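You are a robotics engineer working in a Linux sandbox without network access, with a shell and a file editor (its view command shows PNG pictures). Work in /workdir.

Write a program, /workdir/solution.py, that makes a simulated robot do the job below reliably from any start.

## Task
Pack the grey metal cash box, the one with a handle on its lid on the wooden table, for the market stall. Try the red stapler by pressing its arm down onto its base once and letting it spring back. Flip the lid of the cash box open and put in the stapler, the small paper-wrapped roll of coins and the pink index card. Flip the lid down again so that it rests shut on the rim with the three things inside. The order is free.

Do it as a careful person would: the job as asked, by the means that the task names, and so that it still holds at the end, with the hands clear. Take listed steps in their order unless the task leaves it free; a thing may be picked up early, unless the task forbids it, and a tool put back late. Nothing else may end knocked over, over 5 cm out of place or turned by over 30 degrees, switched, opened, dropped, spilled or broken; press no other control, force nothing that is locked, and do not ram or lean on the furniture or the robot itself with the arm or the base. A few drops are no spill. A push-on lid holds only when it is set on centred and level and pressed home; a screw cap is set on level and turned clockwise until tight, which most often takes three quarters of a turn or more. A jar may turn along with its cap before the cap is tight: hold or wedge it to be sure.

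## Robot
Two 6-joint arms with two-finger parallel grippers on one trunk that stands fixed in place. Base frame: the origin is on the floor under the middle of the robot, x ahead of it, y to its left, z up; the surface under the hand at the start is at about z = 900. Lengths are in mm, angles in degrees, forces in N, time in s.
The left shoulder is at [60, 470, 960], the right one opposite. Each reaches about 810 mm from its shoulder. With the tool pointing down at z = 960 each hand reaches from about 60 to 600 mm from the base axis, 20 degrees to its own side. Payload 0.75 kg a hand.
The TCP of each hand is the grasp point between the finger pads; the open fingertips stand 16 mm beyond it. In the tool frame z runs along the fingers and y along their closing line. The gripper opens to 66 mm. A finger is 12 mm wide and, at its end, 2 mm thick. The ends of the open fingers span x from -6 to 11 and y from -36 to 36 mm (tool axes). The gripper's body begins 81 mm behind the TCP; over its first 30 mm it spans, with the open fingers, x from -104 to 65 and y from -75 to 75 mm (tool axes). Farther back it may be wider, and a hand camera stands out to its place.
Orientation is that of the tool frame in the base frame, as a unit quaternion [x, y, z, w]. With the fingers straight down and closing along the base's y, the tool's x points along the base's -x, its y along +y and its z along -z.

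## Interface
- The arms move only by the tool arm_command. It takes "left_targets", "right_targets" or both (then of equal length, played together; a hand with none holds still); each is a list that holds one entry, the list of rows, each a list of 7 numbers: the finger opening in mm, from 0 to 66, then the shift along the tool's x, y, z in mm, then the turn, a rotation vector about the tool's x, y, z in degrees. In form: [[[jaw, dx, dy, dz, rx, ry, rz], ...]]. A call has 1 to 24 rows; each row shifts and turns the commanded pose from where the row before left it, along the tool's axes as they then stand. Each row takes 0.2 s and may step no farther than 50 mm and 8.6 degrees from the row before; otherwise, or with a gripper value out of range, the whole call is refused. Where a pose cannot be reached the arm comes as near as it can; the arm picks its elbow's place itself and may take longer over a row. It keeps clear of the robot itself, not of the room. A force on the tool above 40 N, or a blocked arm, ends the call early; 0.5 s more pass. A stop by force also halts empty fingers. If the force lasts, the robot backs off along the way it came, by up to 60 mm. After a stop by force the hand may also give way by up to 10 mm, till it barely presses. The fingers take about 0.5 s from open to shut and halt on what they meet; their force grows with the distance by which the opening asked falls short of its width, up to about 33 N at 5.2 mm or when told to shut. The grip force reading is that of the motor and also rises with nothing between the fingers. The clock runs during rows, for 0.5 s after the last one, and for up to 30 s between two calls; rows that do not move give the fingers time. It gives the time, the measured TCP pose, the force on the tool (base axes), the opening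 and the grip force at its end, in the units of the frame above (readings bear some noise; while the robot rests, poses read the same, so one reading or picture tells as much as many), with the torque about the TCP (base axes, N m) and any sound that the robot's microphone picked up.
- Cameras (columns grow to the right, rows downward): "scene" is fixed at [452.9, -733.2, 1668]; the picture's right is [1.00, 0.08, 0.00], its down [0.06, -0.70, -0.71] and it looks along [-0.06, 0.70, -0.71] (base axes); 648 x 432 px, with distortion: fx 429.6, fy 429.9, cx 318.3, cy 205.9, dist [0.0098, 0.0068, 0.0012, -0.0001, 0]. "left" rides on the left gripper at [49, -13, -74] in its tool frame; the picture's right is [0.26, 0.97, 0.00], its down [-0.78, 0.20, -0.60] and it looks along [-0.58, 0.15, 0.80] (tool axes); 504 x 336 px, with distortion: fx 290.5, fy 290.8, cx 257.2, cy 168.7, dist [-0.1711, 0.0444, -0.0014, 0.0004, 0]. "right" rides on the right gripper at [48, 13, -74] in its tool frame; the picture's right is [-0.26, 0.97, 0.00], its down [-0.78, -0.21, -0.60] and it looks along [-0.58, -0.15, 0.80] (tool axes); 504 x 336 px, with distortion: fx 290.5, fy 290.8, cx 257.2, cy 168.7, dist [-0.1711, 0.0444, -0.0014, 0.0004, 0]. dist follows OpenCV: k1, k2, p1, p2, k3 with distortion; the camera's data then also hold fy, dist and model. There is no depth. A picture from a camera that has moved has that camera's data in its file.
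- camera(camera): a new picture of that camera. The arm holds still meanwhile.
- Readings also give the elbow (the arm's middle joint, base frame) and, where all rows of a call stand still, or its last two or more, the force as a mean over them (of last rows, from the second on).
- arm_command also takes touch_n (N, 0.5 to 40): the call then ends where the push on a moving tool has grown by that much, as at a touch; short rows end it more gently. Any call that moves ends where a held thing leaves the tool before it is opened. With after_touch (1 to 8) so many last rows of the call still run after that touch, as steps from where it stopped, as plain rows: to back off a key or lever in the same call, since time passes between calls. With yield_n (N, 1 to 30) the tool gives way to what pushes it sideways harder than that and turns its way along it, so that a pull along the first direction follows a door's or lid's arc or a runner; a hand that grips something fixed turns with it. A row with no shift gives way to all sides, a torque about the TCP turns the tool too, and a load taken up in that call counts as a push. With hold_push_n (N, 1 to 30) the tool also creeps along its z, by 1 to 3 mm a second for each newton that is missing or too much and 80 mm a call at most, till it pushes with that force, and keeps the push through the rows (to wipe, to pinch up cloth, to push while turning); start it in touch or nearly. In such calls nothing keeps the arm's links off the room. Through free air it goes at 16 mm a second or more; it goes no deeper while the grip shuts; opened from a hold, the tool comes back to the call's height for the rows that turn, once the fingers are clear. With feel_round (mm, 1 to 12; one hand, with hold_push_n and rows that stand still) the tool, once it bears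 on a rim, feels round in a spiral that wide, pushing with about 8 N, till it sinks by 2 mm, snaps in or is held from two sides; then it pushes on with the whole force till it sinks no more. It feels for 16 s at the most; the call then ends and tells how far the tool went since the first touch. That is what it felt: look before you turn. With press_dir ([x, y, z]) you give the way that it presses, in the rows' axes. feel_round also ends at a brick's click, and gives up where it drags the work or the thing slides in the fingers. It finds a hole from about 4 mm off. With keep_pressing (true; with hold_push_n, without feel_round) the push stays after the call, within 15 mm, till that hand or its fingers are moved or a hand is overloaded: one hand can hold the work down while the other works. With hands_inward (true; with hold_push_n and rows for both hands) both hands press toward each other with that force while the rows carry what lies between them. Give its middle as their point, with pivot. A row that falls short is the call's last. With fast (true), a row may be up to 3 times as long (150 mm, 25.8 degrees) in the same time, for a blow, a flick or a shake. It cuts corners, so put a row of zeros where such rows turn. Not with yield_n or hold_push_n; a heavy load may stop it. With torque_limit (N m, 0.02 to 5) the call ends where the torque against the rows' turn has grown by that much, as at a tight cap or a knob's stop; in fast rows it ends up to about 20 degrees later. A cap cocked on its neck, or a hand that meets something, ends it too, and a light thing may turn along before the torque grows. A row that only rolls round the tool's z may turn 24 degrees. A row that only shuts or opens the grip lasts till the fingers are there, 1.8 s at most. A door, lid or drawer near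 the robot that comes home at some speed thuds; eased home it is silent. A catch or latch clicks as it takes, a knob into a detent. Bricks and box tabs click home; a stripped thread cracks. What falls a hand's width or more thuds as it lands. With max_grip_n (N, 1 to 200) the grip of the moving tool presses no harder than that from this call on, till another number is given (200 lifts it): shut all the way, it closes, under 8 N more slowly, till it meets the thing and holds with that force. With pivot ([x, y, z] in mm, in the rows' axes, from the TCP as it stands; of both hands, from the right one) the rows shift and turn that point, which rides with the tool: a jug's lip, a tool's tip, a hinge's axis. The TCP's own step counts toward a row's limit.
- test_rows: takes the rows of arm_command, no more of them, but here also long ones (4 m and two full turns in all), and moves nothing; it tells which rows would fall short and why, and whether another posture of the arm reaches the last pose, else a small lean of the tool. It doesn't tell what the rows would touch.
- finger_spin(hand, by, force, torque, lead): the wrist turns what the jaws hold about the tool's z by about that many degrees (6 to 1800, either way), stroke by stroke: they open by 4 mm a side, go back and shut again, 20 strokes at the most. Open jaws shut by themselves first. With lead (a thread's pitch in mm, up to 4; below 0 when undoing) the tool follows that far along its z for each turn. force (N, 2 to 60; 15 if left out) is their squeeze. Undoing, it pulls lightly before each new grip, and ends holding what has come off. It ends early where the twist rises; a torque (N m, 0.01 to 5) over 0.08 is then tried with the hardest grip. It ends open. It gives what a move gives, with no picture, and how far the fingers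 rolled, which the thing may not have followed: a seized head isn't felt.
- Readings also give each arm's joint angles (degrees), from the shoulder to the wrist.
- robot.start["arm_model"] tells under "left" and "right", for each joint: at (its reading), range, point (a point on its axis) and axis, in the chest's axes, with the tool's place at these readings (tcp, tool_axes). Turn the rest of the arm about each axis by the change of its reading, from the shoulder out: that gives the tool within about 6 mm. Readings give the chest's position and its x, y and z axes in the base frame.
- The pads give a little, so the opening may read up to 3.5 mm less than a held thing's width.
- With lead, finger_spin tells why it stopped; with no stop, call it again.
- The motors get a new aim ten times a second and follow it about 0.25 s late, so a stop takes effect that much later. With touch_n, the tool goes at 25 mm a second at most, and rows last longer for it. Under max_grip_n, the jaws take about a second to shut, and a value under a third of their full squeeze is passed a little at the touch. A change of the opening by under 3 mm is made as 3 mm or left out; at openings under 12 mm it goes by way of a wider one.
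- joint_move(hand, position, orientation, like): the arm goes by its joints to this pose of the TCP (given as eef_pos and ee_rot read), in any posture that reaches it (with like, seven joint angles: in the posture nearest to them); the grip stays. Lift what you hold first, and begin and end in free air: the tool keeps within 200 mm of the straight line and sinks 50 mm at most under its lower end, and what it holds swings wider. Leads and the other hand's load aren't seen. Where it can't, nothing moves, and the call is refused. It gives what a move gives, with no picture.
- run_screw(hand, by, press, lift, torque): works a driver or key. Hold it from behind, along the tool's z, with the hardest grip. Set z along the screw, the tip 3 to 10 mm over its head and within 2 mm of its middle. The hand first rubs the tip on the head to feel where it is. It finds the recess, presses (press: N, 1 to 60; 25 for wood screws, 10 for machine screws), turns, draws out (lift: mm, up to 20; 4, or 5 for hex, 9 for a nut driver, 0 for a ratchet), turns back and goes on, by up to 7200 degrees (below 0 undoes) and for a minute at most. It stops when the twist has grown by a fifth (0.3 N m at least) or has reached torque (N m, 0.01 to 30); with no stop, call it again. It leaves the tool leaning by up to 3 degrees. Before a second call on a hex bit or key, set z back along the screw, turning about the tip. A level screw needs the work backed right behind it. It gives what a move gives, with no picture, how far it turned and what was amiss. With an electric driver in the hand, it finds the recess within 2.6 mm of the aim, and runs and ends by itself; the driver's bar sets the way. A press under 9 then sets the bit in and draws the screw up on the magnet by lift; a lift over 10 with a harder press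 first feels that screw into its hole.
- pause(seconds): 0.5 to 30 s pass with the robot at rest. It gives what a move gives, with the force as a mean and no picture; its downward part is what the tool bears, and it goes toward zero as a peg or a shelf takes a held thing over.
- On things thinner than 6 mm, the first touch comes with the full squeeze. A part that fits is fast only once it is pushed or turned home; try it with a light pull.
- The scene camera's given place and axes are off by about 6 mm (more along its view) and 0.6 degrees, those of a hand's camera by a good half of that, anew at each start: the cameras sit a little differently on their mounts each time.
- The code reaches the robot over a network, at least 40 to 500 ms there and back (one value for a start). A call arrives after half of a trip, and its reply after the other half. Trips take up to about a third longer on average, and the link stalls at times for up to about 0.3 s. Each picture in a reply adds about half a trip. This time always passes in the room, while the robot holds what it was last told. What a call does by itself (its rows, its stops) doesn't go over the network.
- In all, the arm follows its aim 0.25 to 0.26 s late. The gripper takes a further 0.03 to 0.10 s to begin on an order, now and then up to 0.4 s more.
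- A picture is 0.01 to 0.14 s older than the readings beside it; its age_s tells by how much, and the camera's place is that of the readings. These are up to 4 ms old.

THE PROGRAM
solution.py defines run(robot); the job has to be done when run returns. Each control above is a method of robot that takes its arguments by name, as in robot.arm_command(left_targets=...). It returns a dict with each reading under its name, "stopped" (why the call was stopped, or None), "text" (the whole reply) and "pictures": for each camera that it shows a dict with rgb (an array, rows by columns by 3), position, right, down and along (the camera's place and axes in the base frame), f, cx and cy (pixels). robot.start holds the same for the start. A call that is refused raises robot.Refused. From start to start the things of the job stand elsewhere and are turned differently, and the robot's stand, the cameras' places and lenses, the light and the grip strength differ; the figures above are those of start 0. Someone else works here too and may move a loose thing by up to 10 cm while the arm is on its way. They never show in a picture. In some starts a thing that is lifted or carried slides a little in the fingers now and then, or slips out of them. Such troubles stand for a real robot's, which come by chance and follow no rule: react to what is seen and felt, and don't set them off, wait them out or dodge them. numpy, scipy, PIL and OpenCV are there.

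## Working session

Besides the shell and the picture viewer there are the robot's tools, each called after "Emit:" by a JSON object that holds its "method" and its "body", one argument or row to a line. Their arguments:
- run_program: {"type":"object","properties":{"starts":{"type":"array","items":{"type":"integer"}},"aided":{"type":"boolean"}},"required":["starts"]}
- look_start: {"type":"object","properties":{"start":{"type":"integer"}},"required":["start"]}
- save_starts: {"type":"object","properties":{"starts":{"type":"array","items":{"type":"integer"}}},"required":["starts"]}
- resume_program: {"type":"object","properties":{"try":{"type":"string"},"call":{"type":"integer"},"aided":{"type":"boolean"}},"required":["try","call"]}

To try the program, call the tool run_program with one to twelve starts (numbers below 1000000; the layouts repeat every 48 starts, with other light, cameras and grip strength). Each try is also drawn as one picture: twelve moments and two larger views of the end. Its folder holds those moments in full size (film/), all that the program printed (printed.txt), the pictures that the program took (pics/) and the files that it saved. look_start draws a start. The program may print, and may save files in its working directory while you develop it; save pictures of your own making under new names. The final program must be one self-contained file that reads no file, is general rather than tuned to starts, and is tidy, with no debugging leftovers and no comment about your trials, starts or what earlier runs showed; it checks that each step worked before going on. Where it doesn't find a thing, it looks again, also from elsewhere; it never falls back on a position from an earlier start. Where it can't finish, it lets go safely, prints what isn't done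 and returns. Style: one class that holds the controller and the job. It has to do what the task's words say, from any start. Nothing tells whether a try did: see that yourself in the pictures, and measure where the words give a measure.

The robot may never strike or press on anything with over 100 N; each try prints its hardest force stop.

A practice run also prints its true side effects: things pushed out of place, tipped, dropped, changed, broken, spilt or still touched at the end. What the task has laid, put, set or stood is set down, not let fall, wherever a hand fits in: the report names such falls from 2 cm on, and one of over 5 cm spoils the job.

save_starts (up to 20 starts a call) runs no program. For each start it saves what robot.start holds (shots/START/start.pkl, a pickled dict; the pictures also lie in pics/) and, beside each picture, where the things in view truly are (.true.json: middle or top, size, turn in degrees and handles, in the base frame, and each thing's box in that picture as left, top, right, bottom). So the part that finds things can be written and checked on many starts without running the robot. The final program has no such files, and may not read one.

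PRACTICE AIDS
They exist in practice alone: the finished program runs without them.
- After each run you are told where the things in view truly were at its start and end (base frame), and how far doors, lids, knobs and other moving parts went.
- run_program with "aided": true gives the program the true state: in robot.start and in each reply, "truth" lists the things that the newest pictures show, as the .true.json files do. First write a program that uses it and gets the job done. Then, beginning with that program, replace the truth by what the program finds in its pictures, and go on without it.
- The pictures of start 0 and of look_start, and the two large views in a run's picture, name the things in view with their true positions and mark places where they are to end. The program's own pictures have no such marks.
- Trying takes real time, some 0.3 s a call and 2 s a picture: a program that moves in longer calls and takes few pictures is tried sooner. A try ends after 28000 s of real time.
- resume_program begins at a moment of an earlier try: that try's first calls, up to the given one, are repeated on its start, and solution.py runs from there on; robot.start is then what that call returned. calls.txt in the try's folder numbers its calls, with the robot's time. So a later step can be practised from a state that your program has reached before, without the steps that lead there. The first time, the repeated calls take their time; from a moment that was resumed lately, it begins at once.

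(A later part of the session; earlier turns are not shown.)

View /workdir/view/m0.png

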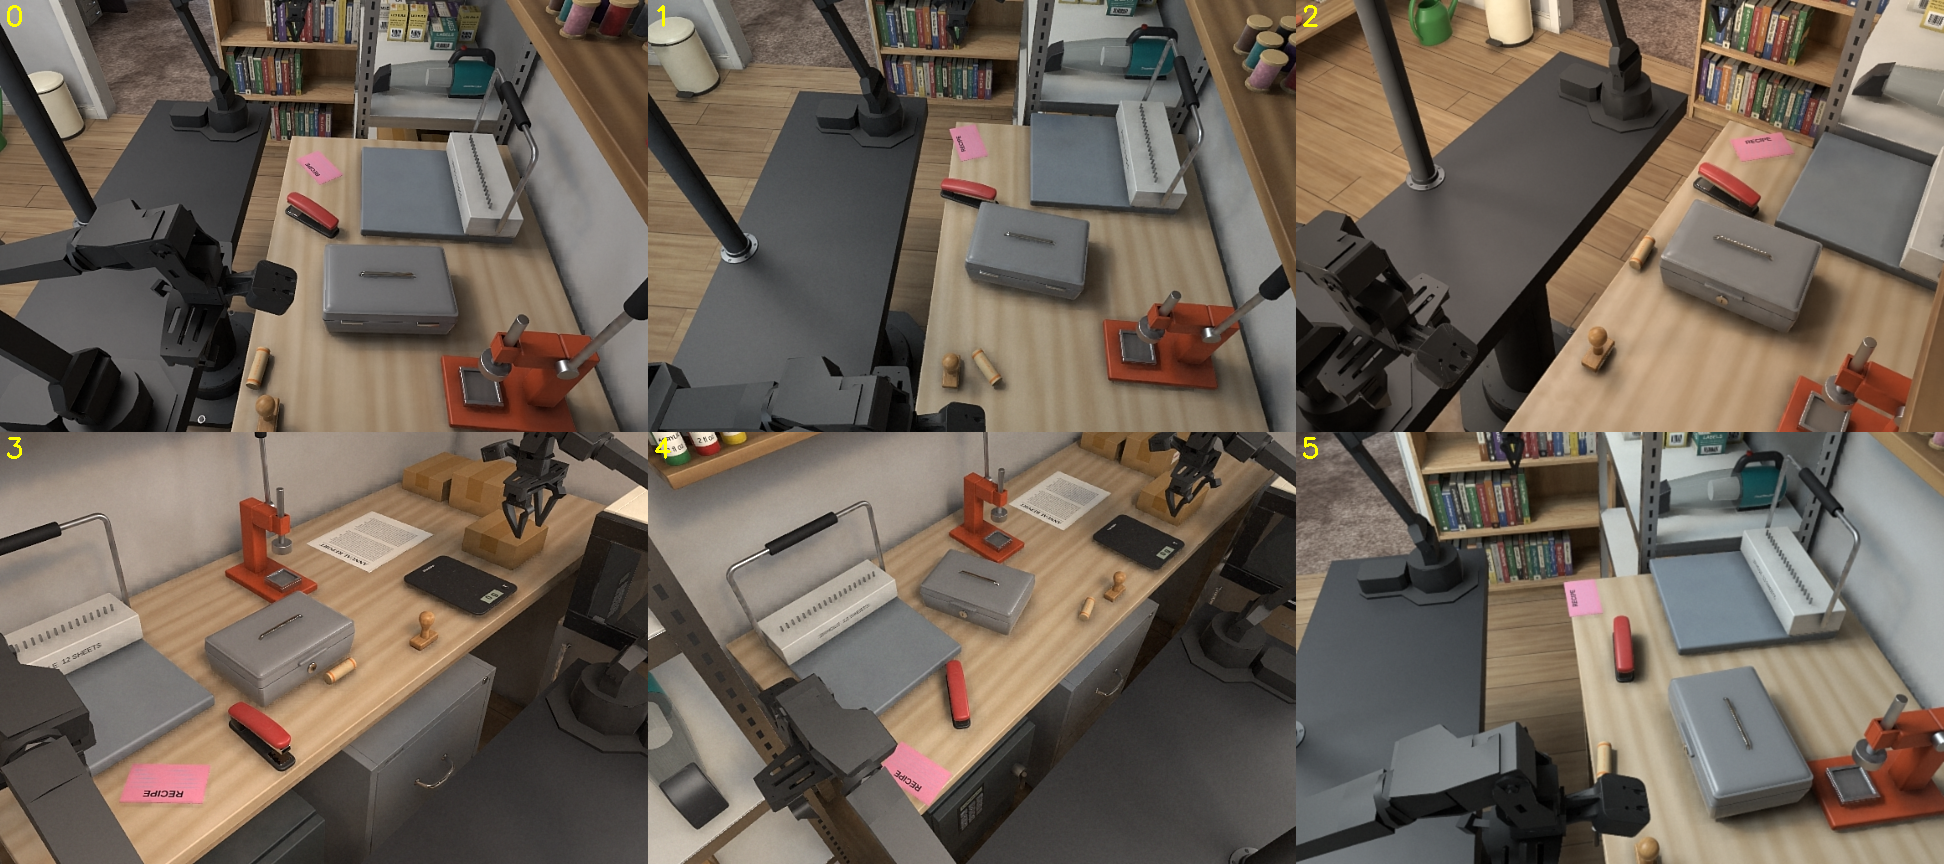

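```bash
cd /workdir; cat > tools/truth.py <<'E'
import json,pickle,numpy as np
def truth(s):
    T={}
    for c in ['scene','left','right']:
        for t in json.load(open(f'/workdir/shots/{s}/pics/000_{c}.true.json'))['things']:
            T.setdefault(t['name'],t)
    return T
def start(s):
    return pickle.load(open(f'/workdir/shots/{s}/start.pkl','rb'))
if __name__=='__main__':
  for s in range(48):
    T=truth(s); d=start(s)
    f=lambda n:'%4d %4d %4d'%(*T[n]['centre'][:2],T[n]['yaw']) if n in T else 'None'
    sc=T.get('postal scale',{}).get('centre')
    print('%2d'%s,'box',f('cash box'),'|stap',f('stapler'),'|coin',f('coin roll'),'|card',f('index card'),'|stamp',f('rubber stamp'),'|scale',sc and sc[:2], 'cam',d['pictures']['scene']['position'].round().astype(int), T['cash box']['size'], T['cash box']['foot_top_z'][0])
E
python3 tools/truth.py
```

```text
 0 box  549 -229 -177 |stap  382  -22  -33 |coin  319 -398  -97 |card  384  185  127 |stamp  350 -480   90 |scale [420.0, -710.0] cam [ 453 -733 1668] [250.0, 168.0, 53.0] 900.0
 1 box  492  -13  172 |stap  350  147  163 |coin  417 -268  -51 |card  331  347  110 |stamp  350 -281   90 |scale [420.0, -610.0] cam [ 406 -580 1822] [250.0, 168.0, 53.0] 900.0
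 2 box  534   53    3 |stap  435  232   -9 |coin  361    6   94 |card  442  423   43 |stamp  400 -217   90 |scale [470.0, -560.0] cam [ 675 -634 1793] [250.0, 168.0, 53.0] 900.0
 3 box  560  -80  -90 |stap  421   94   -3 |coin  449 -129  -90 |card  460  256   44 |stamp  400 -330   90 |scale [470.0, -560.0] cam [-146  530 1652] [250.0, 168.0, 53.0] 900.0
 4 box  591 -108 -162 |stap  412  144  143 |coin  365 -274  110 |card  352  322   11 |stamp  350 -380   90 |scale [420.0, -610.0] cam [  -5  527 1753] [250.0, 168.0, 53.0] 900.0
 5 box  636 -202  -87 |stap  485   57  -95 |coin  410 -199  -99 |card  422  261   91 |stamp  450 -382   90 |scale [520.0, -710.0] cam [ 352 -705 1721] [250.0, 168.0, 53.0] 900.0
 6 box  561  -69   -4 |stap  398  117  156 |coin  387 -292  -80 |card  402  276 -113 |stamp  400 -380   90 |scale [470.0, -610.0] cam [-142 -544 1617] [250.0, 168.0, 53.0] 900.0
 7 box  620 -119   -3 |stap  422  -54   89 |coin  384 -240  168 |card  395  235  -39 |stamp  400 -430   90 |scale [470.0, -660.0] cam [ 752 -574 1786] [250.0, 168.0, 53.0] 900.0
 8 box  553 -199   82 |stap  387   21 -119 |coin  392 -288  108 |card  400  140    0 |stamp  400 -430   90 |scale [470.0, -660.0] cam [ 202  543 1836] [250.0, 168.0, 53.0] 900.0
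 9 box  594 -108  170 |stap  367   33  -87 |coin  347 -165  142 |card  392  183   -6 |stamp  350 -380   90 |scale [420.0, -610.0] cam [  78 -446 1850] [250.0, 168.0, 53.0] 900.0
10 box  569 -138    5 |stap  340  -29  -45 |coin  399 -308   81 |card  375  219   46 |stamp  350 -380   90 |scale [420.0, -610.0] cam [ 696 -735 1574] [250.0, 168.0, 53.0] 900.0
11 box  547 -167  -86 |stap  395  -26   96 |coin  354 -207  -99 |card  409  217  117 |stamp  400 -430   90 |scale [470.0, -660.0] cam [-353 -644 1916] [250.0, 168.0, 53.0] 900.0
12 box  492 -119   90 |stap  352   99  132 |coin  357 -175  151 |card  383  277 -164 |stamp  350 -380   90 |scale [420.0, -710.0] cam [ -30 -644 1651] [250.0, 168.0, 53.0] 900.0
13 box  522 -211   79 |stap  469   67 -116 |coin  389 -213   90 |card  398  215  147 |stamp  400 -430   90 |scale [470.0, -660.0] cam [ 649 -742 1594] [250.0, 168.0, 53.0] 900.0
14 box  590 -195  180 |stap  449    4 -153 |coin  465 -320   10 |card  412  176    7 |stamp  400 -430   90 |scale [470.0, -660.0] cam [ 746 -538 1811] [250.0, 168.0, 53.0] 900.0
15 box  499 -247  -88 |stap  409   58 -154 |coin  357 -110  -44 |card  353  213  164 |stamp  350 -384   90 |scale [420.0, -710.0] cam [ 255 -857 2038] [250.0, 168.0, 53.0] 900.0
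16 box  573 -196 -174 |stap  331  -24  -80 |coin  331 -316   98 |card  388  156  101 |stamp  350 -478   90 |scale [420.0, -810.0] cam [ 514 -758 1618] [250.0, 168.0, 53.0] 900.0
17 box  459   56   14 |stap  453  243  -20 |coin  427 -137   17 |card  417  398   22 |stamp  400 -217   90 |scale [470.0, -560.0] cam [ 651  518 1865] [250.0, 168.0, 53.0] 900.0
18 box  439   65   91 |stap  345  272   39 |coin  422 -157  136 |card  355  416 -171 |stamp  350 -212   90 |scale [420.0, -560.0] cam [ 302 -568 1888] [250.0, 168.0, 53.0] 900.0
19 box  533 -168   95 |stap  377  114  166 |coin  374 -149 -136 |card  343  278    6 |stamp  350 -380   90 |scale [420.0, -610.0] cam [ 573 -724 1634] [250.0, 168.0, 53.0] 900.0
20 box  503  -76  -62 |stap  386  203  -10 |coin  321 -112   48 |card  355  314  157 |stamp  350 -274   90 |scale [420.0, -610.0] cam [ 517 -786 1557] [250.0, 168.0, 53.0] 900.0
21 box  556 -213 -176 |stap  389   -8   27 |coin  311 -271 -106 |card  340  125   77 |stamp  350 -481   90 |scale [420.0, -810.0] cam [-185 -415 1698] [250.0, 168.0, 53.0] 900.0
22 box  607 -278  173 |stap  367 -148  -70 |coin  358 -332  -96 |card  349   98    6 |stamp  350 -576   90 |scale None cam [ 558 -460 1848] [250.0, 168.0, 53.0] 900.0
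23 box  603 -232  175 |stap  360 -134  -20 |coin  383 -332   73 |card  379  188  -91 |stamp  350 -480   90 |scale None cam [ 474 -585 1749] [250.0, 168.0, 53.0] 900.0
24 box  490  -78   -3 |stap  434  117  138 |coin  410 -239   27 |card  437  279  164 |stamp  400 -330   90 |scale [470.0, -560.0] cam [ 824  618 1651] [250.0, 168.0, 53.0] 900.0
25 box  628 -207   78 |stap  508   29   -5 |coin  466 -213   85 |card  502  160  -74 |stamp  450 -468   90 |scale None cam [ 123 -536 1806] [250.0, 168.0, 53.0] 900.0
26 box  626 -173  -87 |stap  433   73  -76 |coin  479 -249   69 |card  525  286   93 |stamp  450 -380   90 |scale [520.0, -610.0] cam [ 397 -649 1788] [250.0, 168.0, 53.0] 900.0
27 box  577 -101  -77 |stap  403   33  -63 |coin  366 -122 -144 |card  445  198  -48 |stamp  400 -331   90 |scale [470.0, -660.0] cam [ -99 -445 1746] [250.0, 168.0, 53.0] 900.0
28 box  538  -70   12 |stap  470  134    0 |coin  497 -265   48 |card  462  225   10 |stamp  400 -316   90 |scale [470.0, -660.0] cam [ 106  510 1822] [250.0, 168.0, 53.0] 900.0
29 box  534 -126  -90 |stap  391  168  143 |coin  354  -83   95 |card  421  334 -126 |stamp  400 -271   90 |scale [470.0, -610.0] cam [-121 -580 1630] [250.0, 168.0, 53.0] 900.0
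30 box  473 -134 -179 |stap  447   32   28 |coin  482 -281  157 |card  409  234  160 |stamp  400 -430   90 |scale [470.0, -660.0] cam [ 726 -625 1694] [250.0, 168.0, 53.0] 900.0
31 box  522 -134   91 |stap  352  -29 -128 |coin  316 -183 -151 |card  361  319 -148 |stamp  350 -380   90 |scale [420.0, -610.0] cam [ 206 -572 1810] [250.0, 168.0, 53.0] 900.0
32 box  547  -50   11 |stap  363  146  -10 |coin  392 -229  111 |card  407  305  -34 |stamp  350 -330   90 |scale [420.0, -560.0] cam [ 222 -575 1812] [250.0, 168.0, 53.0] 900.0
33 box  593  -90   12 |stap  359    6   83 |coin  377 -124   76 |card  369  224 -117 |stamp  350 -364   90 |scale [420.0, -710.0] cam [ -92 -559 1651] [250.0, 168.0, 53.0] 900.0
34 box  523  -71   -4 |stap  323   39   70 |coin  321 -229 -159 |card  385  282   49 |stamp  350 -380   90 |scale [420.0, -610.0] cam [ -84  561 1688] [250.0, 168.0, 53.0] 900.0
35 box  626 -189    1 |stap  438  -10  -34 |coin  431 -183   49 |card  441  111  -12 |stamp  400 -424   90 |scale [470.0, -760.0] cam [ 649 -623 1787] [250.0, 168.0, 53.0] 900.0
36 box  400  -36  -20 |stap  381  167  153 |coin  422 -263 -140 |card  379  309   47 |stamp  350 -273   90 |scale [420.0, -610.0] cam [-224 -906 1803] [250.0, 168.0, 53.0] 900.0
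37 box  545 -130   91 |stap  350   45  109 |coin  327 -241   23 |card  337  275   59 |stamp  350 -380   90 |scale [420.0, -610.0] cam [-128 -480 1720] [250.0, 168.0, 53.0] 900.0
38 box  561 -111  -16 |stap  364  107  -15 |coin  324 -178    6 |card  376  238  133 |stamp  350 -386   90 |scale [420.0, -710.0] cam [  -7 -598 1692] [250.0, 168.0, 53.0] 900.0
39 box  519   54 -171 |stap  485  223    1 |coin  494 -145 -127 |card  445  318  -27 |stamp  450 -235   90 |scale [520.0, -560.0] cam [ 579  532 1858] [250.0, 168.0, 53.0] 900.0
40 box  505  -60  -90 |stap  374  111  -87 |coin  358  -24    2 |card  416  378  125 |stamp  350 -270   90 |scale [420.0, -610.0] cam [  25  680 1692] [250.0, 168.0, 53.0] 900.0
41 box  527  -86   92 |stap  396  196   -7 |coin  334  -13   47 |card  356  324 -121 |stamp  350 -272   90 |scale [420.0, -610.0] cam [-169  431 1727] [250.0, 168.0, 53.0] 900.0
42 box  471   20  175 |stap  358  213  -14 |coin  388 -133  147 |card  411  386  -19 |stamp  350 -280   90 |scale [420.0, -610.0] cam [ 341 -581 1887] [250.0, 168.0, 53.0] 900.0
43 box  527 -130  -94 |stap  358   64  100 |coin  328 -144  -51 |card  355  237  -39 |stamp  350 -377   90 |scale [420.0, -710.0] cam [-242  675 1999] [250.0, 168.0, 53.0] 900.0
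44 box  642 -208  -95 |stap  491  132  -51 |coin  484 -138   84 |card  508  272   88 |stamp  450 -382   90 |scale [520.0, -710.0] cam [ 350 -641 1796] [250.0, 168.0, 53.0] 900.0
45 box  615 -111   18 |stap  363   39  135 |coin  332 -297 -140 |card  407  243   20 |stamp  350 -377   90 |scale [420.0, -710.0] cam [ 595 -783 1586] [250.0, 168.0, 53.0] 900.0
46 box  560   -4 -157 |stap  420  172    0 |coin  370 -171  -71 |card  418  277 -127 |stamp  350 -278   90 |scale [420.0, -610.0] cam [-130  388 1751] [250.0, 168.0, 53.0] 900.0
47 box  602 -211  174 |stap  330  -49   79 |coin  372 -366  -36 |card  356  181  149 |stamp  350 -480   90 |scale None cam [ 538 -710 2127] [250.0, 168.0, 53.0] 900.0
```

View /workdir/view/m6.png

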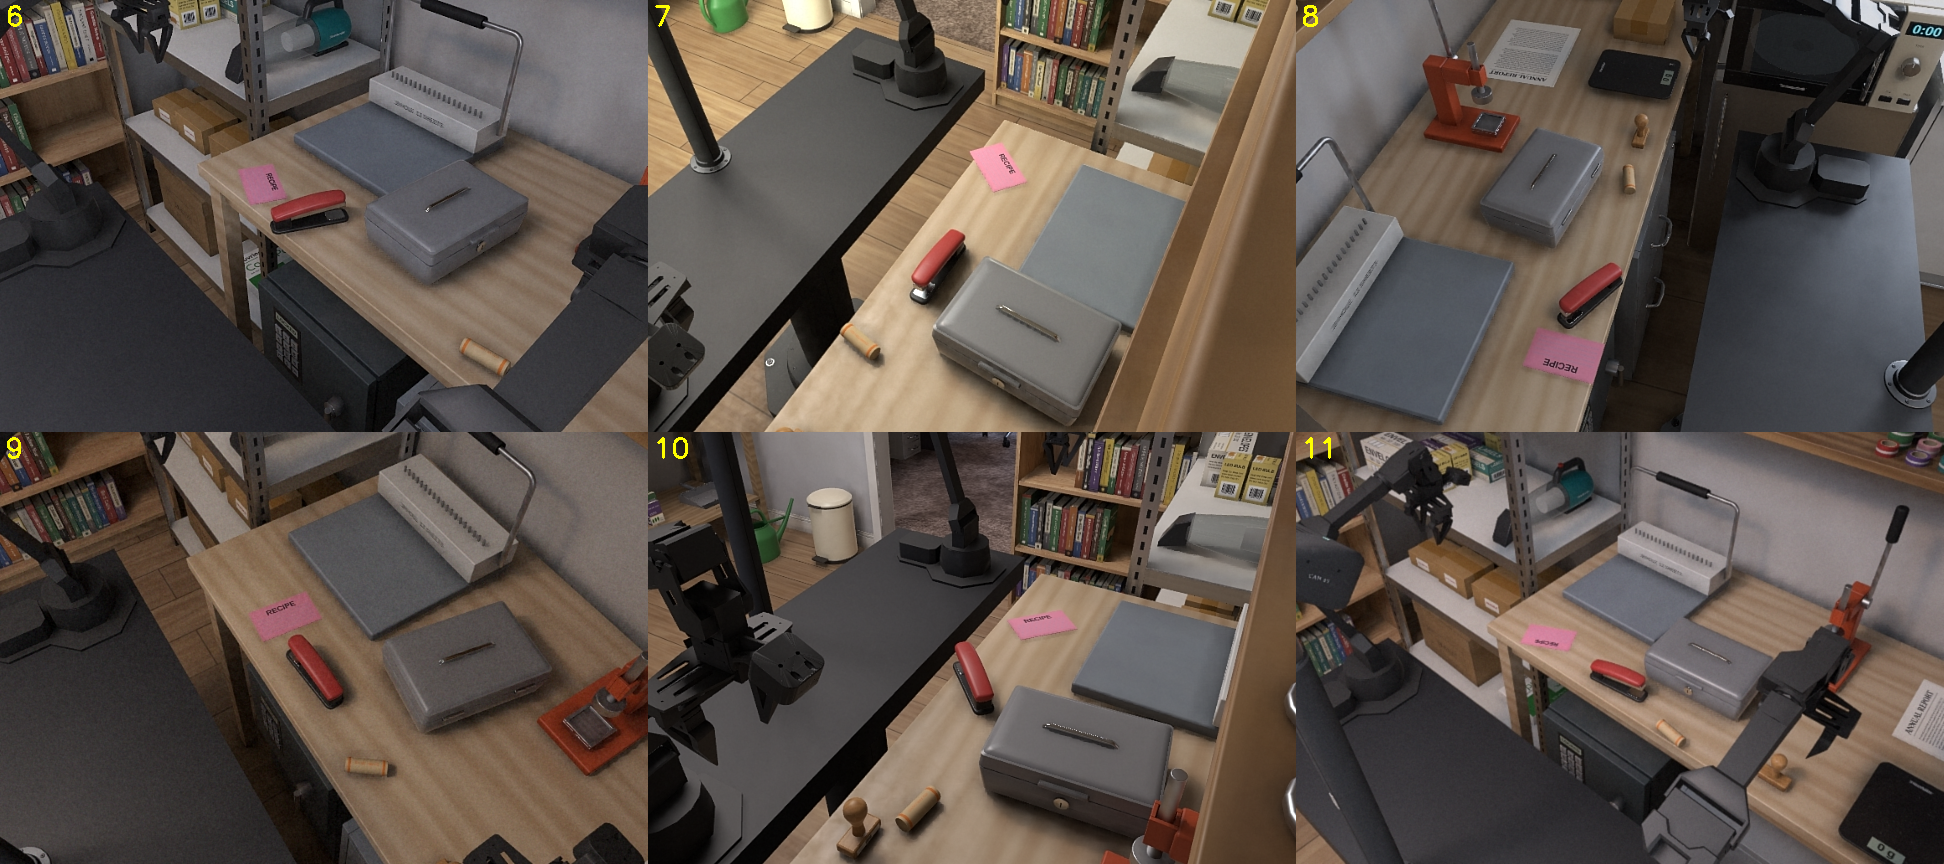

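View /workdir/view/m12.png

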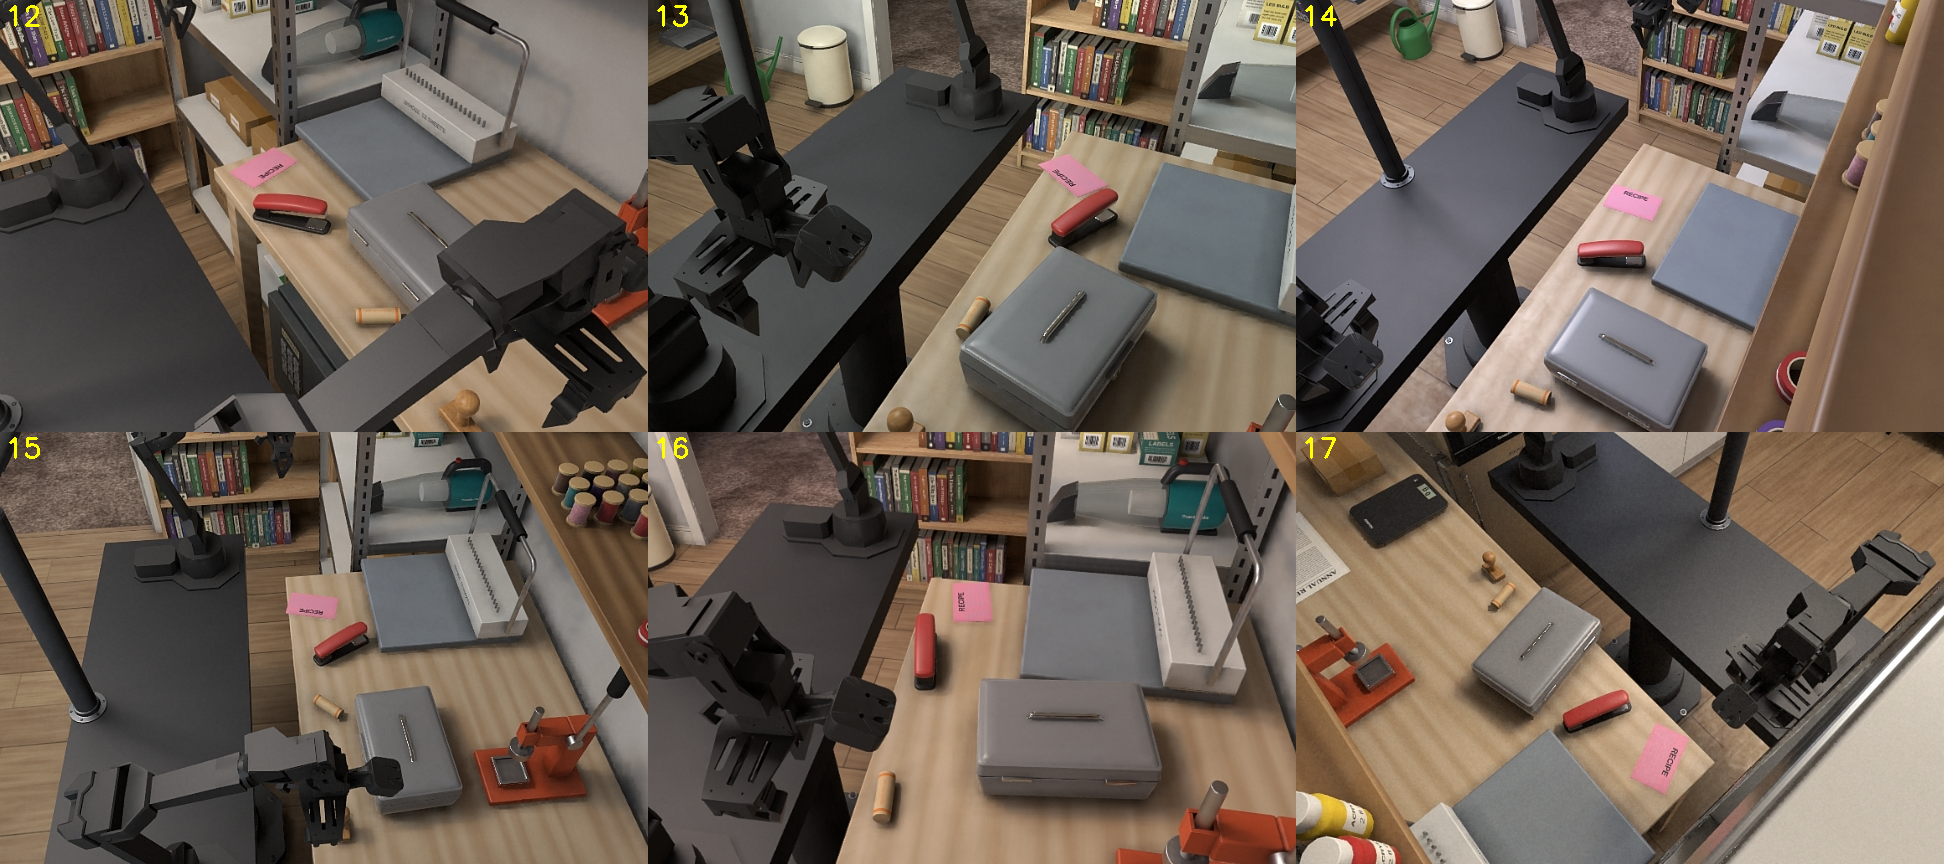

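```bash
cd /workdir; cat > tools/crop.py <<'E'
import cv2,numpy as np,sys,json
from truth import *
def crop(s,name,pad=15,size=480):
    t=[t for t in json.load(open(f'/workdir/shots/{s}/pics/000_scene.true.json'))['things'] if t['name']==name][0]
    im=cv2.imread(f'/workdir/shots/{s}/pics/000_scene.png')
    l,tp,r,b=t['box']; cx,cy=(l+r)/2,(tp+b)/2; h=max(r-l,b-tp)/2+pad
    k=size/(2*h)
    M=np.array([[k,0,size/2-k*cx],[0,k,size/2-k*cy]])
    return cv2.warpAffine(im,M,(size,size),flags=cv2.INTER_CUBIC)
ims=[crop(s,'cash box lid',size=600) for s in (10,7,13)]
ims2=[crop(s,'stapler arm',size=600) for s in (7,13,12)]
cv2.imwrite('/workdir/view/c.png',np.vstack([np.hstack(ims),np.hstack(ims2)]))
E
cd tools; python3 crop.py
```

```text
(no output)
```

View /workdir/view/c.png

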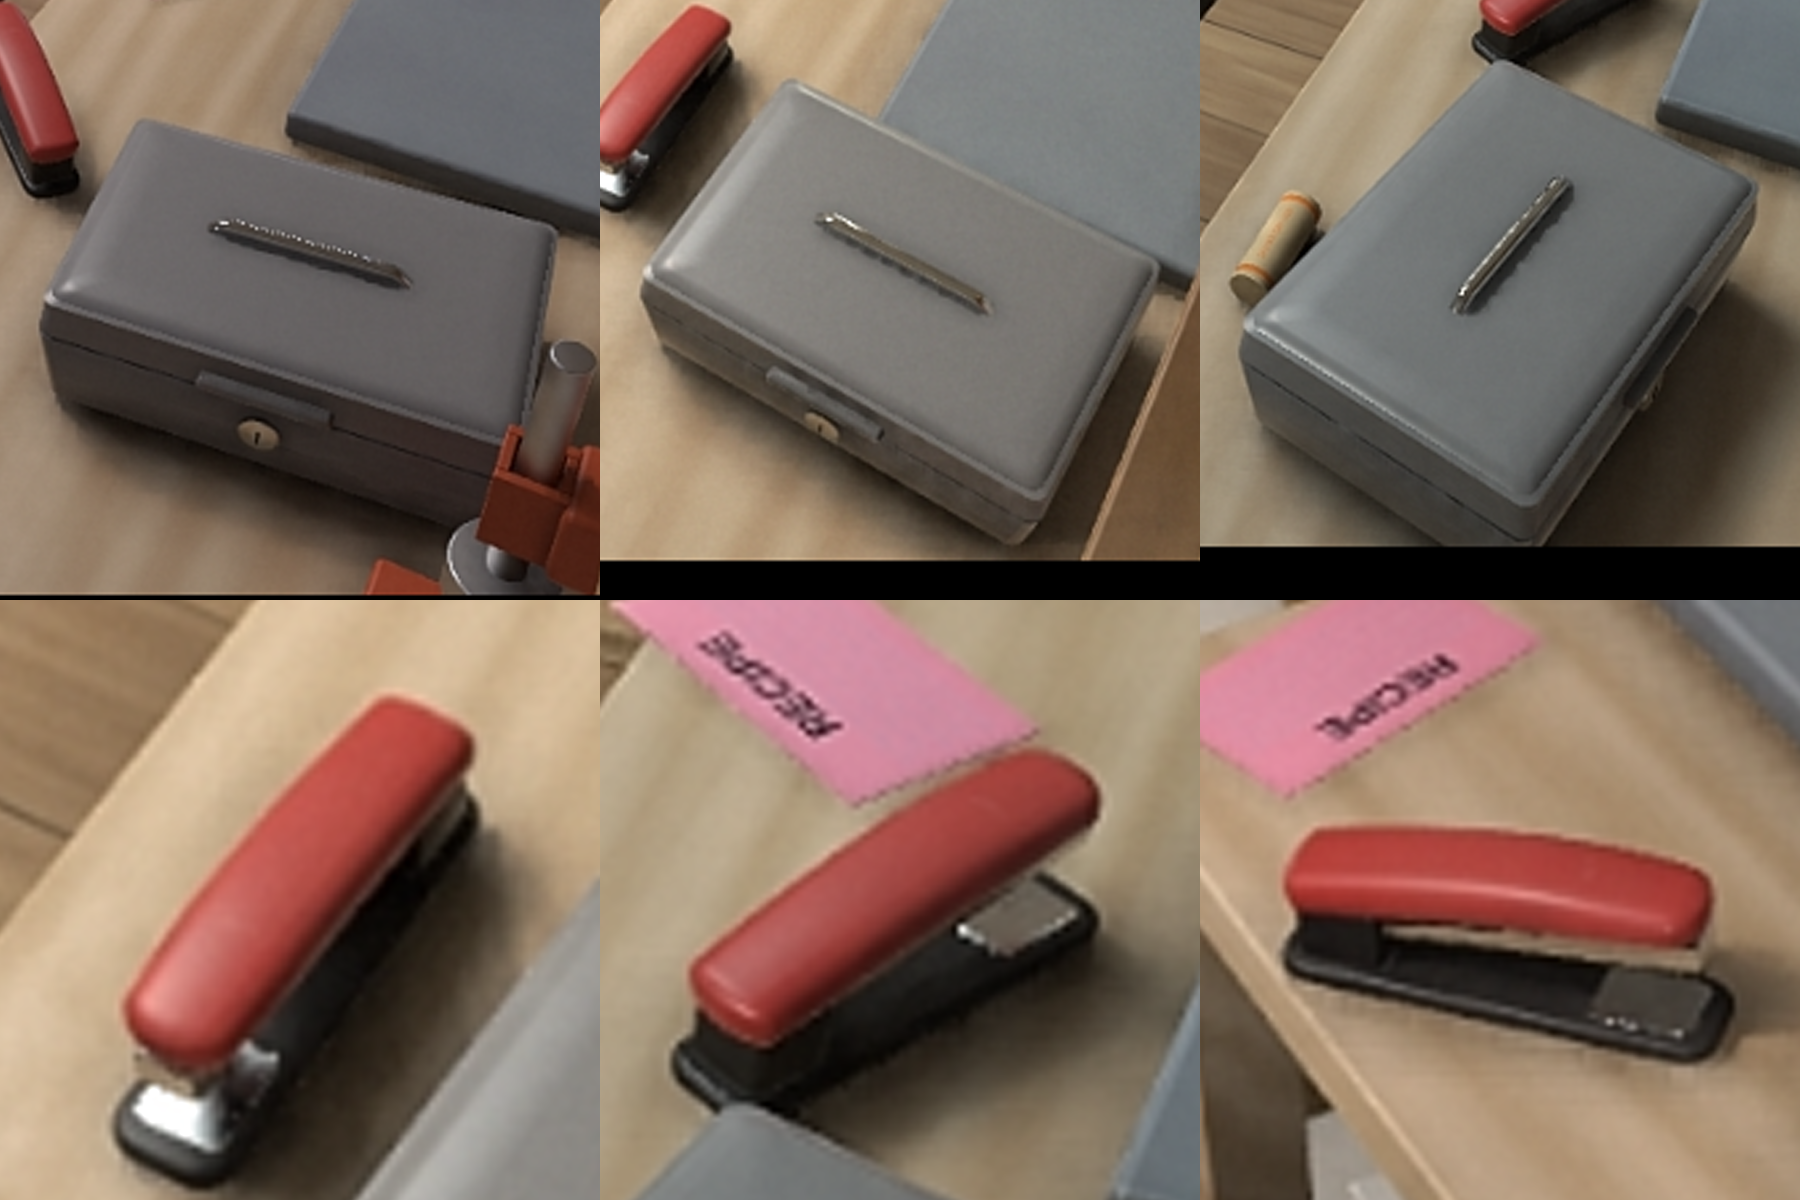

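```bash
cd /workdir; mkdir -p src exp; cat > src/kin.py <<'E'
import time, json, pickle
import numpy as np, cv2
from scipy.spatial.transform import Rotation as Rot
np.set_printoptions(precision=1, suppress=True, linewidth=200)
def unit(v):
    v=np.asarray(v,float); return v/np.linalg.norm(v)
def frame(z,y):
    z=unit(z); y=np.asarray(y,float); y=unit(y-z*(y@z)); return np.column_stack([np.cross(y,z),y,z])
def quat(R): return Rot.from_matrix(R).as_quat().tolist()
def mat(q): return Rot.from_quat(q).as_matrix()
E
cat > exp/e1.py <<'E'
def run(robot):
    log=[]
    def rec(tag,r):
        print('==',tag); print(r['text'] if len(log)<8 else {k:r[k] for k in ('time','right_eef_pos','right_ee_rot','right_ft_force') if k in r}); print('keys',list(r.keys()) if len(log)<8 else '', list(r.get('pictures',{})))
        log.append((tag,r))
        return r
    print([a for a in dir(robot) if not a.startswith('_')])
    print(robot.start['truth'])
    t=time.time()
    r=rec('zero',robot.arm_command(right_targets=[[[66,0,0,0,0,0,0]]])); print(time.time()-t)
    r=rec('zero',robot.arm_command(right_targets=[[[66,0,0,0,0,0,0]]]))
    r=rec('dz',robot.arm_command(right_targets=[[[66,0,0,20,0,0,0]]]))
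    r=rec('dz',robot.arm_command(right_targets=[[[66,0,0,-20,0,0,0]]]))
    r=rec('test',robot.test_rows(right_targets=[[[66,-500,0,0,0,0,0]]]))
    T={t['name']:t for t in robot.start['truth']}
    c=np.array(T['cash box']['centre'],float); c[2]=980
    r=rec('cam',robot.camera(camera='scene'))
    for i,(zd,d,yd) in enumerate([((0.5,0.4,-0.7),200,(0.6,-0.8,0)),((0.5,0.4,-0.7),200,(-0.6,0.8,0)),((0.5,0.4,-0.7),100,(0.6,-0.8,0)),((0.3,0.6,-0.5),130,(0.9,-0.4,0)),((0.7,0.1,-0.5),130,(0,-1,0))]):
        R=frame(zd,yd); p=c-R[:,2]*d
        try:
            r=rec('jm%d'%i,robot.joint_move(hand='right',position=p.tolist(),orientation=quat(R)))
        except robot.Refused as e:
            print('refused',e); continue
        print('want',p,quat(R))
        rec('cam',robot.camera(camera='right')); rec('cam',robot.camera(camera='scene'))
        r=rec('zero',robot.arm_command(right_targets=[[[66,0,0,0,0,0,0]]]))
    pickle.dump(log,open('log.pkl','wb'))
E
cat src/kin.py exp/e1.py > solution.py
```

```text
(no output)
```

Emit:
{"method": "run_program", "body": {
  "starts": [10],
  "aided": true
}}

```text
start 10: the program ran to its end; ended at 24 s after 26 calls; force stops 0; side effects: none; picture: runs/005_start10/film.png
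truly, at the start (base frame, mm): stapler arm middle [341.0, -30.0, 941.0], turned to -0.0 degrees (shut 0.0, open 9.0); cash box lid middle [569.0, -140.0, 976.0], turned to -0.0 degrees (shut 0.0, open 105.0); stapler middle [340.0, -29.0, 916.0], turned -45.0 degrees; cash box middle [569.0, -138.0, 926.0], turned 5.0 degrees; coin roll middle [399.0, -308.0, 912.0], turned 81.0 degrees; index card middle [375.0, 219.0, 901.0], turned 46.0 degrees; rubber stamp middle [350.0, -380.0, 939.0], turned 90.0 degrees; postal scale middle [420.0, -610.0, 909.0], turned -90.0 degrees; postal scale tare button middle [334.0, -665.0, 919.0], slid to -0.0 (shut 0.0, open 2.0); microwave door middle [6.0, -708.0, 1001.0], turned to 0.0 degrees (shut 0.0, open 100.0); badge press ram middle [705.0, -310.0, 1046.0], slid to -0.0 (shut 0.0, open 75.0)
truly, at the end (base frame, mm): stapler arm middle [341.0, -30.0, 941.0], turned to -0.0 degrees (shut 0.0, open 9.0); cash box lid middle [569.0, -140.0, 976.0], turned to -0.0 degrees (shut 0.0, open 105.0); stapler middle [340.0, -29.0, 916.0], turned -45.0 degrees; cash box middle [569.0, -138.0, 926.0], turned 5.0 degrees; coin roll middle [399.0, -308.0, 912.0], turned 81.0 degrees; index card middle [375.0, 219.0, 901.0], turned 46.0 degrees; rubber stamp middle [350.0, -380.0, 939.0], turned 90.0 degrees; badge press ram middle [705.0, -310.0, 1046.0], slid to -0.0 (shut 0.0, open 75.0); badge press middle [750.0, -310.0, 995.0], turned -90.0 degrees; binding punch middle [675.0, 200.0, 942.0], turned -90.0 degrees
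truly, parts that move: stapler arm turns from 0 (shut) to 9 (open) degrees: -0 at the start, -0 to -0 on the way, -0 at the end; cash box lid turns from 0 (shut) to 105 (open) degrees: -0 at the start, -0 to -0 on the way, -0 at the end; postal scale tare button slides from 0 (shut) to 2 (open) mm: -0 at the start, -0 to -0 on the way, -0 at the end; microwave door turns from 0 (shut) to 100 (open) degrees: 0 at the start, 0 to 0 on the way, 0 at the end; badge press ram slides from 0 (shut) to 75 (open) mm: -0 at the start, -0 to -0 on the way, -0 at the end; badge press hand lever turns from 0 (shut) to 85 (open) degrees: -0 at the start, -0 to -0 on the way, -0 at the end
t_elbow', 'right_eef_pos', 'right_ee_rot', 'right_ft_force', 'right_torque', 'right_grip_width', 'right_grasp_force', 'right_joint angles', 'right_elbow', 'chest position', 'chest axes', 'truth', 'pictures'] []
want [ 463.6 -222.3 1127.6] [0.8831159053568822, 0.2983935176775883, 0.3402201989992445, -0.12376519101348168]
== cam
taken
keys ['stopped', 'text', 'taken', 'truth', 'pictures'] ['right']
== cam
{}
keys  ['scene']
== zero
{'time': 8.1, 'right_eef_pos': [463.6, -223.8, 1123.1], 'right_ee_rot': [0.885, 0.299, 0.334, -0.122], 'right_ft_force': [-3.4, -2.2, 2.5]}
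keys  []
== jm1
{'time': 11.2, 'right_eef_pos': [463.5, -223.3, 1122.8], 'right_ee_rot': [-0.294, 0.887, 0.123, 0.334], 'right_ft_force': [-8.1, -5.8, -5.1]}
keys  []
want [ 463.6 -222.3 1127.6] [-0.2983935176775883, 0.8831159053568822, 0.12376519101348167, 0.34022019899924444]
== cam
{}
keys  ['right']
== cam
{}
keys  ['scene']
== zero
{'time': 12.4, 'right_eef_pos': [463.6, -223.3, 1122.8], 'right_ee_rot': [-0.294, 0.887, 0.122, 0.335], 'right_ft_force': [-8.0, -5.3, -4.2]}
keys  []
== jm2
{'time': 15.6, 'right_eef_pos': [513.9, -182.7, 1046.1], 'right_ee_rot': [0.886, 0.301, 0.331, -0.121], 'right_ft_force': [-13.3, -8.9, -4.9]}
keys  []
want [ 516.3 -180.2 1053.8] [0.8831159053568822, 0.2983935176775883, 0.3402201989992445, -0.12376519101348168]
== cam
{}
keys  ['right']
== cam
{}
keys  ['scene']
== zero
{'time': 16.8, 'right_eef_pos': [514.1, -182.6, 1045.2], 'right_ee_rot': [0.887, 0.298, 0.331, -0.121], 'right_ft_force': [-13.9, -9.2, -5.1]}
keys  []
== jm3
{'time': 18.5, 'right_eef_pos': [523.0, -230.6, 1055.9], 'right_ee_rot': [0.755, 0.481, 0.383, -0.228], 'right_ft_force': [1.7, 2.0, 5.6]}
keys  []
want [ 522.4 -231.2 1057.7] [0.753827499800597, 0.4801575292317922, 0.38472218609893827, -0.2306115504255056]
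== cam
{}
keys  ['right']
== cam
{}
keys  ['scene']
== zero
{'time': 19.7, 'right_eef_pos': [523.0, -230.6, 1056.1], 'right_ee_rot': [0.755, 0.481, 0.382, -0.229], 'right_ft_force': [1.7, 2.1, 5.7]}
keys  []
== jm4
{'time': 22.4, 'right_eef_pos': [467.0, -150.7, 1036.0], 'right_ee_rot': [0.893, 0.032, 0.447, -0.041], 'right_ft_force': [11.9, 11.6, -1.8]}
keys  []
want [ 463.9 -153.  1055.1] [0.8876794782782632, 0.026462774579460578, 0.4568157448052863, -0.05142218104260714]
== cam
{}
keys  ['right']
== cam
{}
keys  ['scene']
== zero
{'time': 23.6, 'right_eef_pos': [466.4, -151.1, 1035.4], 'right_ee_rot': [0.894, 0.032, 0.444, -0.04], 'right_ft_force': [10.2, 10.8, -2.7]}
keys  []
```

```bash
cd /workdir/runs/005_start10; ls . pics film; cat calls.txt | cut -c1-200| head -12; grep -v left_ printed.txt | cut -c1-420 | head -75
```

```text
.:
calls.txt
film
film.png
log.pkl
pics
printed.txt
solution.py

film:
00_0s.png
01_4s.png
02_4s.png
03_7s.png
04_12s.png
05_12s.png
06_16s.png
07_16s.png
08_19s.png
09_23s.png
10_23s.png
11_24s.png

pics:
000_left.json
000_left.png
000_right.json
000_right.png
000_scene.json
000_scene.png
006_scene.json
006_scene.png
008_right.json
008_right.png
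009_scene.json
009_scene.png
012_right.json
012_right.png
013_scene.json
013_scene.png
016_right.json
016_right.png
017_scene.json
017_scene.png
020_right.json
020_right.png
021_scene.json
021_scene.png
024_right.json
024_right.png
025_scene.json
025_scene.png
1 0.8 s arm_command
2 1.6 s arm_command
3 2.5 s arm_command
4 3.3 s arm_command
5 3.5 s test_rows
6 3.6 s camera
7 6.6 s joint_move
8 6.8 s camera
9 7.1 s camera
10 8.1 s arm_command
11 11.2 s joint_move
12 11.3 s camera
['Refused', 'start']
[{'name': 'stapler arm', 'centre': [341.0, -30.0, 941.0], 'handles': [[312.0, -1.0, 956.0]], 'moves': 'turns', 'axis': [-0.71, -0.71, 0.0], 'pivot': [382.0, -71.0, 924.0], 'now': -0.0, 'shut_open': [0.0, 9.0]}, {'name': 'cash box lid', 'centre': [569.0, -140.0, 976.0], 'handles': [[577.0, -225.0, 960.0]], 'moves': 'turns', 'axis': [-1.0, -0.09, 0.0], 'pivot': [561.0, -52.0, 954.0], 'now': -0.0, 'shut_open': [0.0, 105
== zero
time: 0.8
right_eef_pos: [300.1, -470.5, 1157.2]
right_ee_rot: [0.0, 1.0, 0.0, -0.004]
right_ft_force: [0.5, -1.0, 1.6]
right_mean force: [1.08, -0.45, 0.79]
right_torque: [0.08, -0.06, 0.03]
right_grip_width: 66.0
right_grasp_force: 0.1
right_joint angles: [0.0, -19.3, 0.0, 91.0, 0.0, 108.9, 0.0]
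right_elbow: [16.9, -470.1, 1263.0]
right joints allow a turn about the tool's z of: [170.0, -170.0]
chest position: [0.2, -0.1, 959.9]
chest axes: [[1.0, 0.0, 0.0], [0.0, 1.0, 0.0], [0.0, 0.0, 1.0]]
1.5726783275604248
== zero
time: 1.6
right_eef_pos: [300.1, -470.5, 1157.2]
right_ee_rot: [0.0, 1.0, 0.0, -0.004]
right_ft_force: [0.3, -0.4, 1.3]
right_mean force: [1.12, -0.35, 1.55]
right_torque: [0.07, -0.04, 0.01]
right_grip_width: 66.0
right_grasp_force: 0.0
right_joint angles: [0.0, -19.3, 0.0, 91.0, 0.0, 108.9, 0.0]
right_elbow: [16.9, -470.1, 1263.0]
right joints allow a turn about the tool's z of: [170.0, -170.0]
chest position: [0.2, -0.1, 959.9]
chest axes: [[1.0, 0.0, 0.0], [0.0, 1.0, 0.0], [0.0, 0.0, 1.0]]
== dz
time: 2.5
right_eef_pos: [303.3, -469.4, 1135.3]
right_ee_rot: [0.0, 1.0, -0.001, -0.011]
right_ft_force: [11.6, -1.7, 9.1]
right_torque: [0.08, 0.36, 0.09]
right_grip_width: 66.0
right_grasp_force: 0.1
right_joint angles: [0.2, -19.4, 0.0, 95.4, -0.1, 105.3, 0.1]
right_elbow: [16.9, -470.1, 1263.0]
right joints allow a turn about the tool's z of: [170.0, -170.0]
chest position: [0.2, -0.1, 959.9]
chest axes: [[1.0, 0.0, 0.0], [0.0, 1.0, 0.0], [0.0, 0.0, 1.0]]
== dz
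time: 3.3
right_eef_pos: [299.7, -469.7, 1153.9]
right_ee_rot: [-0.001, 1.0, -0.001, -0.007]
right_ft_force: [-6.8, 1.4, -11.3]
right_torque: [0.13, -0.34, 0.04]
right_grip_width: 66.0
right_grasp_force: 0.1
right_joint angles: [0.2, -19.4, 0.0, 91.8, -0.1, 108.4, 0.0]
right_elbow: [16.9, -470.1, 1263.0]
right joints allow a turn about the tool's z of: [170.0, -170.0]
chest position: [0.2, -0.1, 959.9]
chest axes: [[1.0, 0.0, 0.0], [0.0, 1.0, 0.0], [0.0, 0.0, 1.0]]
== test
right hand would fall short: row 1 (row 1: joint 5 at its end (1 is at the shoulder); short by 284.0 mm and 0.0 degrees; no clear posture reaches the last pose from here)
keys ['stopped', 'text', 'right hand would fall short', 'truth', 'pictures'] []
== cam
taken
keys ['stopped', 'text', 'taken', 'truth', 'pictures'] ['scene']
== jm0
time: 6.6
right_eef_pos: [463.3, -224.4, 1122.5]
right_ee_rot: [0.886, 0.3, 0.332, -0.121]
right_ft_force: [-3.6, -4.1, 1.3]
right_torque: [-0.29, 0.31, 0.11]
right_grip_width: 66.0
right_grasp_force: 0.0
right_joint angles: [28.5, -3.4, 0.0, 91.7, 8.7, 51.0, 168.1]
right_elbow: [96.0, -449.9, 1263.1]
chest position: [0.2, -0.1, 959.9]
chest axes: [[1.0, 0.0, 0.0], [0.0, 1.0, 0.0], [0.0, 0.0, 1.0]]
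```

View /workdir/runs/005_start10/film.png

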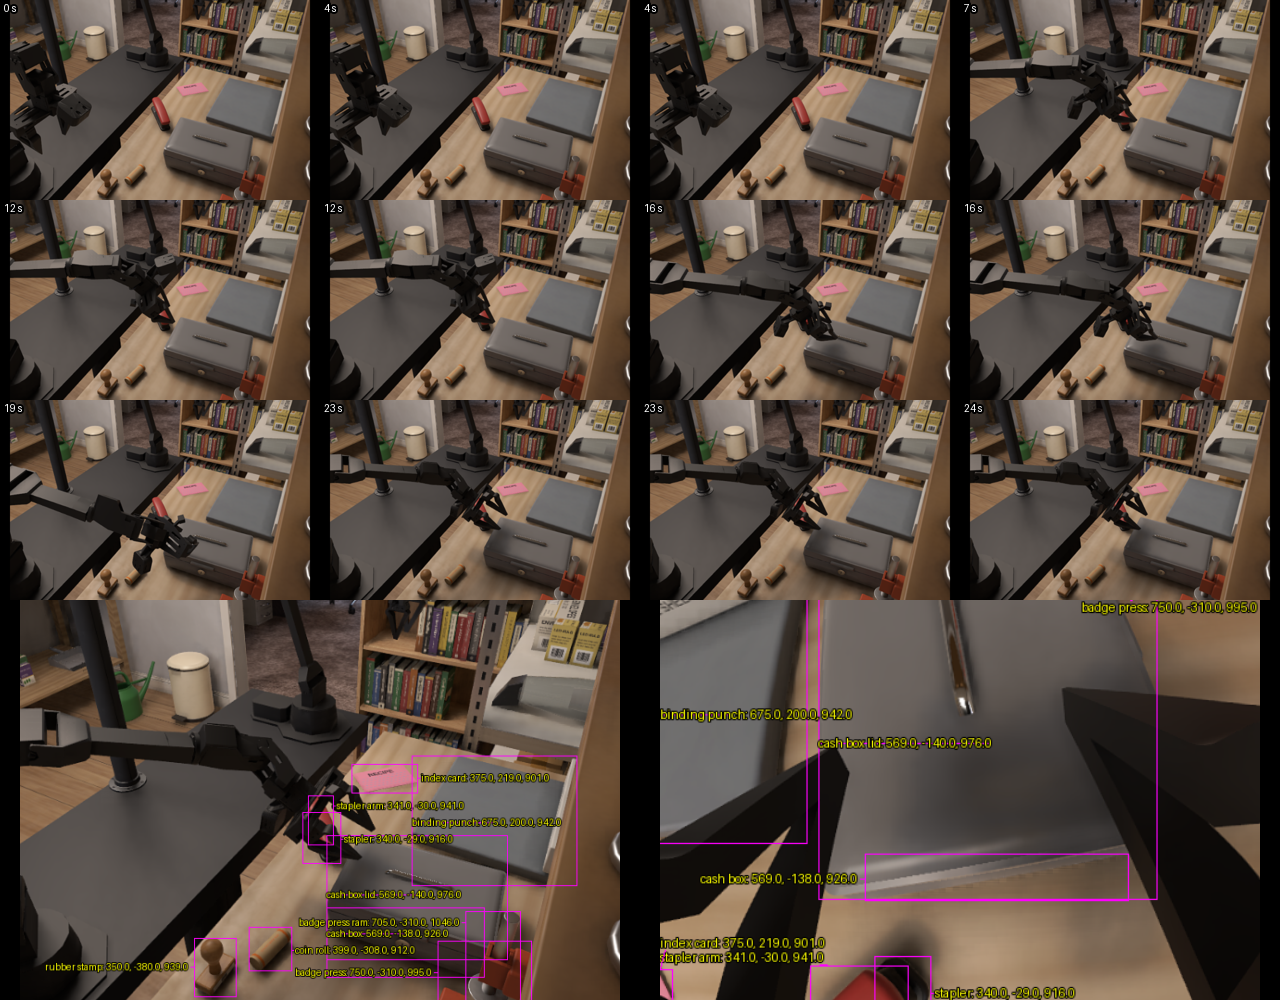

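```bash
cd /workdir; cat > tools/mm.py <<'E'
import sys,cv2,numpy as np,os
def mm(files,out='/workdir/view/v.png',cols=3,scale=1.0):
    ims=[]
    for f in files:
        im=cv2.imread(f) if isinstance(f,str) else f
        im=cv2.resize(im,(int(648*scale),int(432*scale)),interpolation=cv2.INTER_CUBIC)
        if isinstance(f,str): cv2.putText(im,os.path.basename(f)[:-4],(3,14),0,0.5,(0,255,255),1)
        ims.append(im)
    while len(ims)%cols: ims.append(np.zeros_like(ims[0]))
    cv2.imwrite(out,np.vstack([np.hstack(ims[i:i+cols]) for i in range(0,len(ims),cols)]))
if __name__=='__main__':
    mm(sys.argv[3:],cols=int(sys.argv[1]),scale=float(sys.argv[2]))
E
cd runs/005_start10/pics; python3 ../../../tools/mm.py 3 1 008_right.png 012_right.png 016_right.png 020_right.png 024_right.png 025_scene.png
```

```text
(no output)
```

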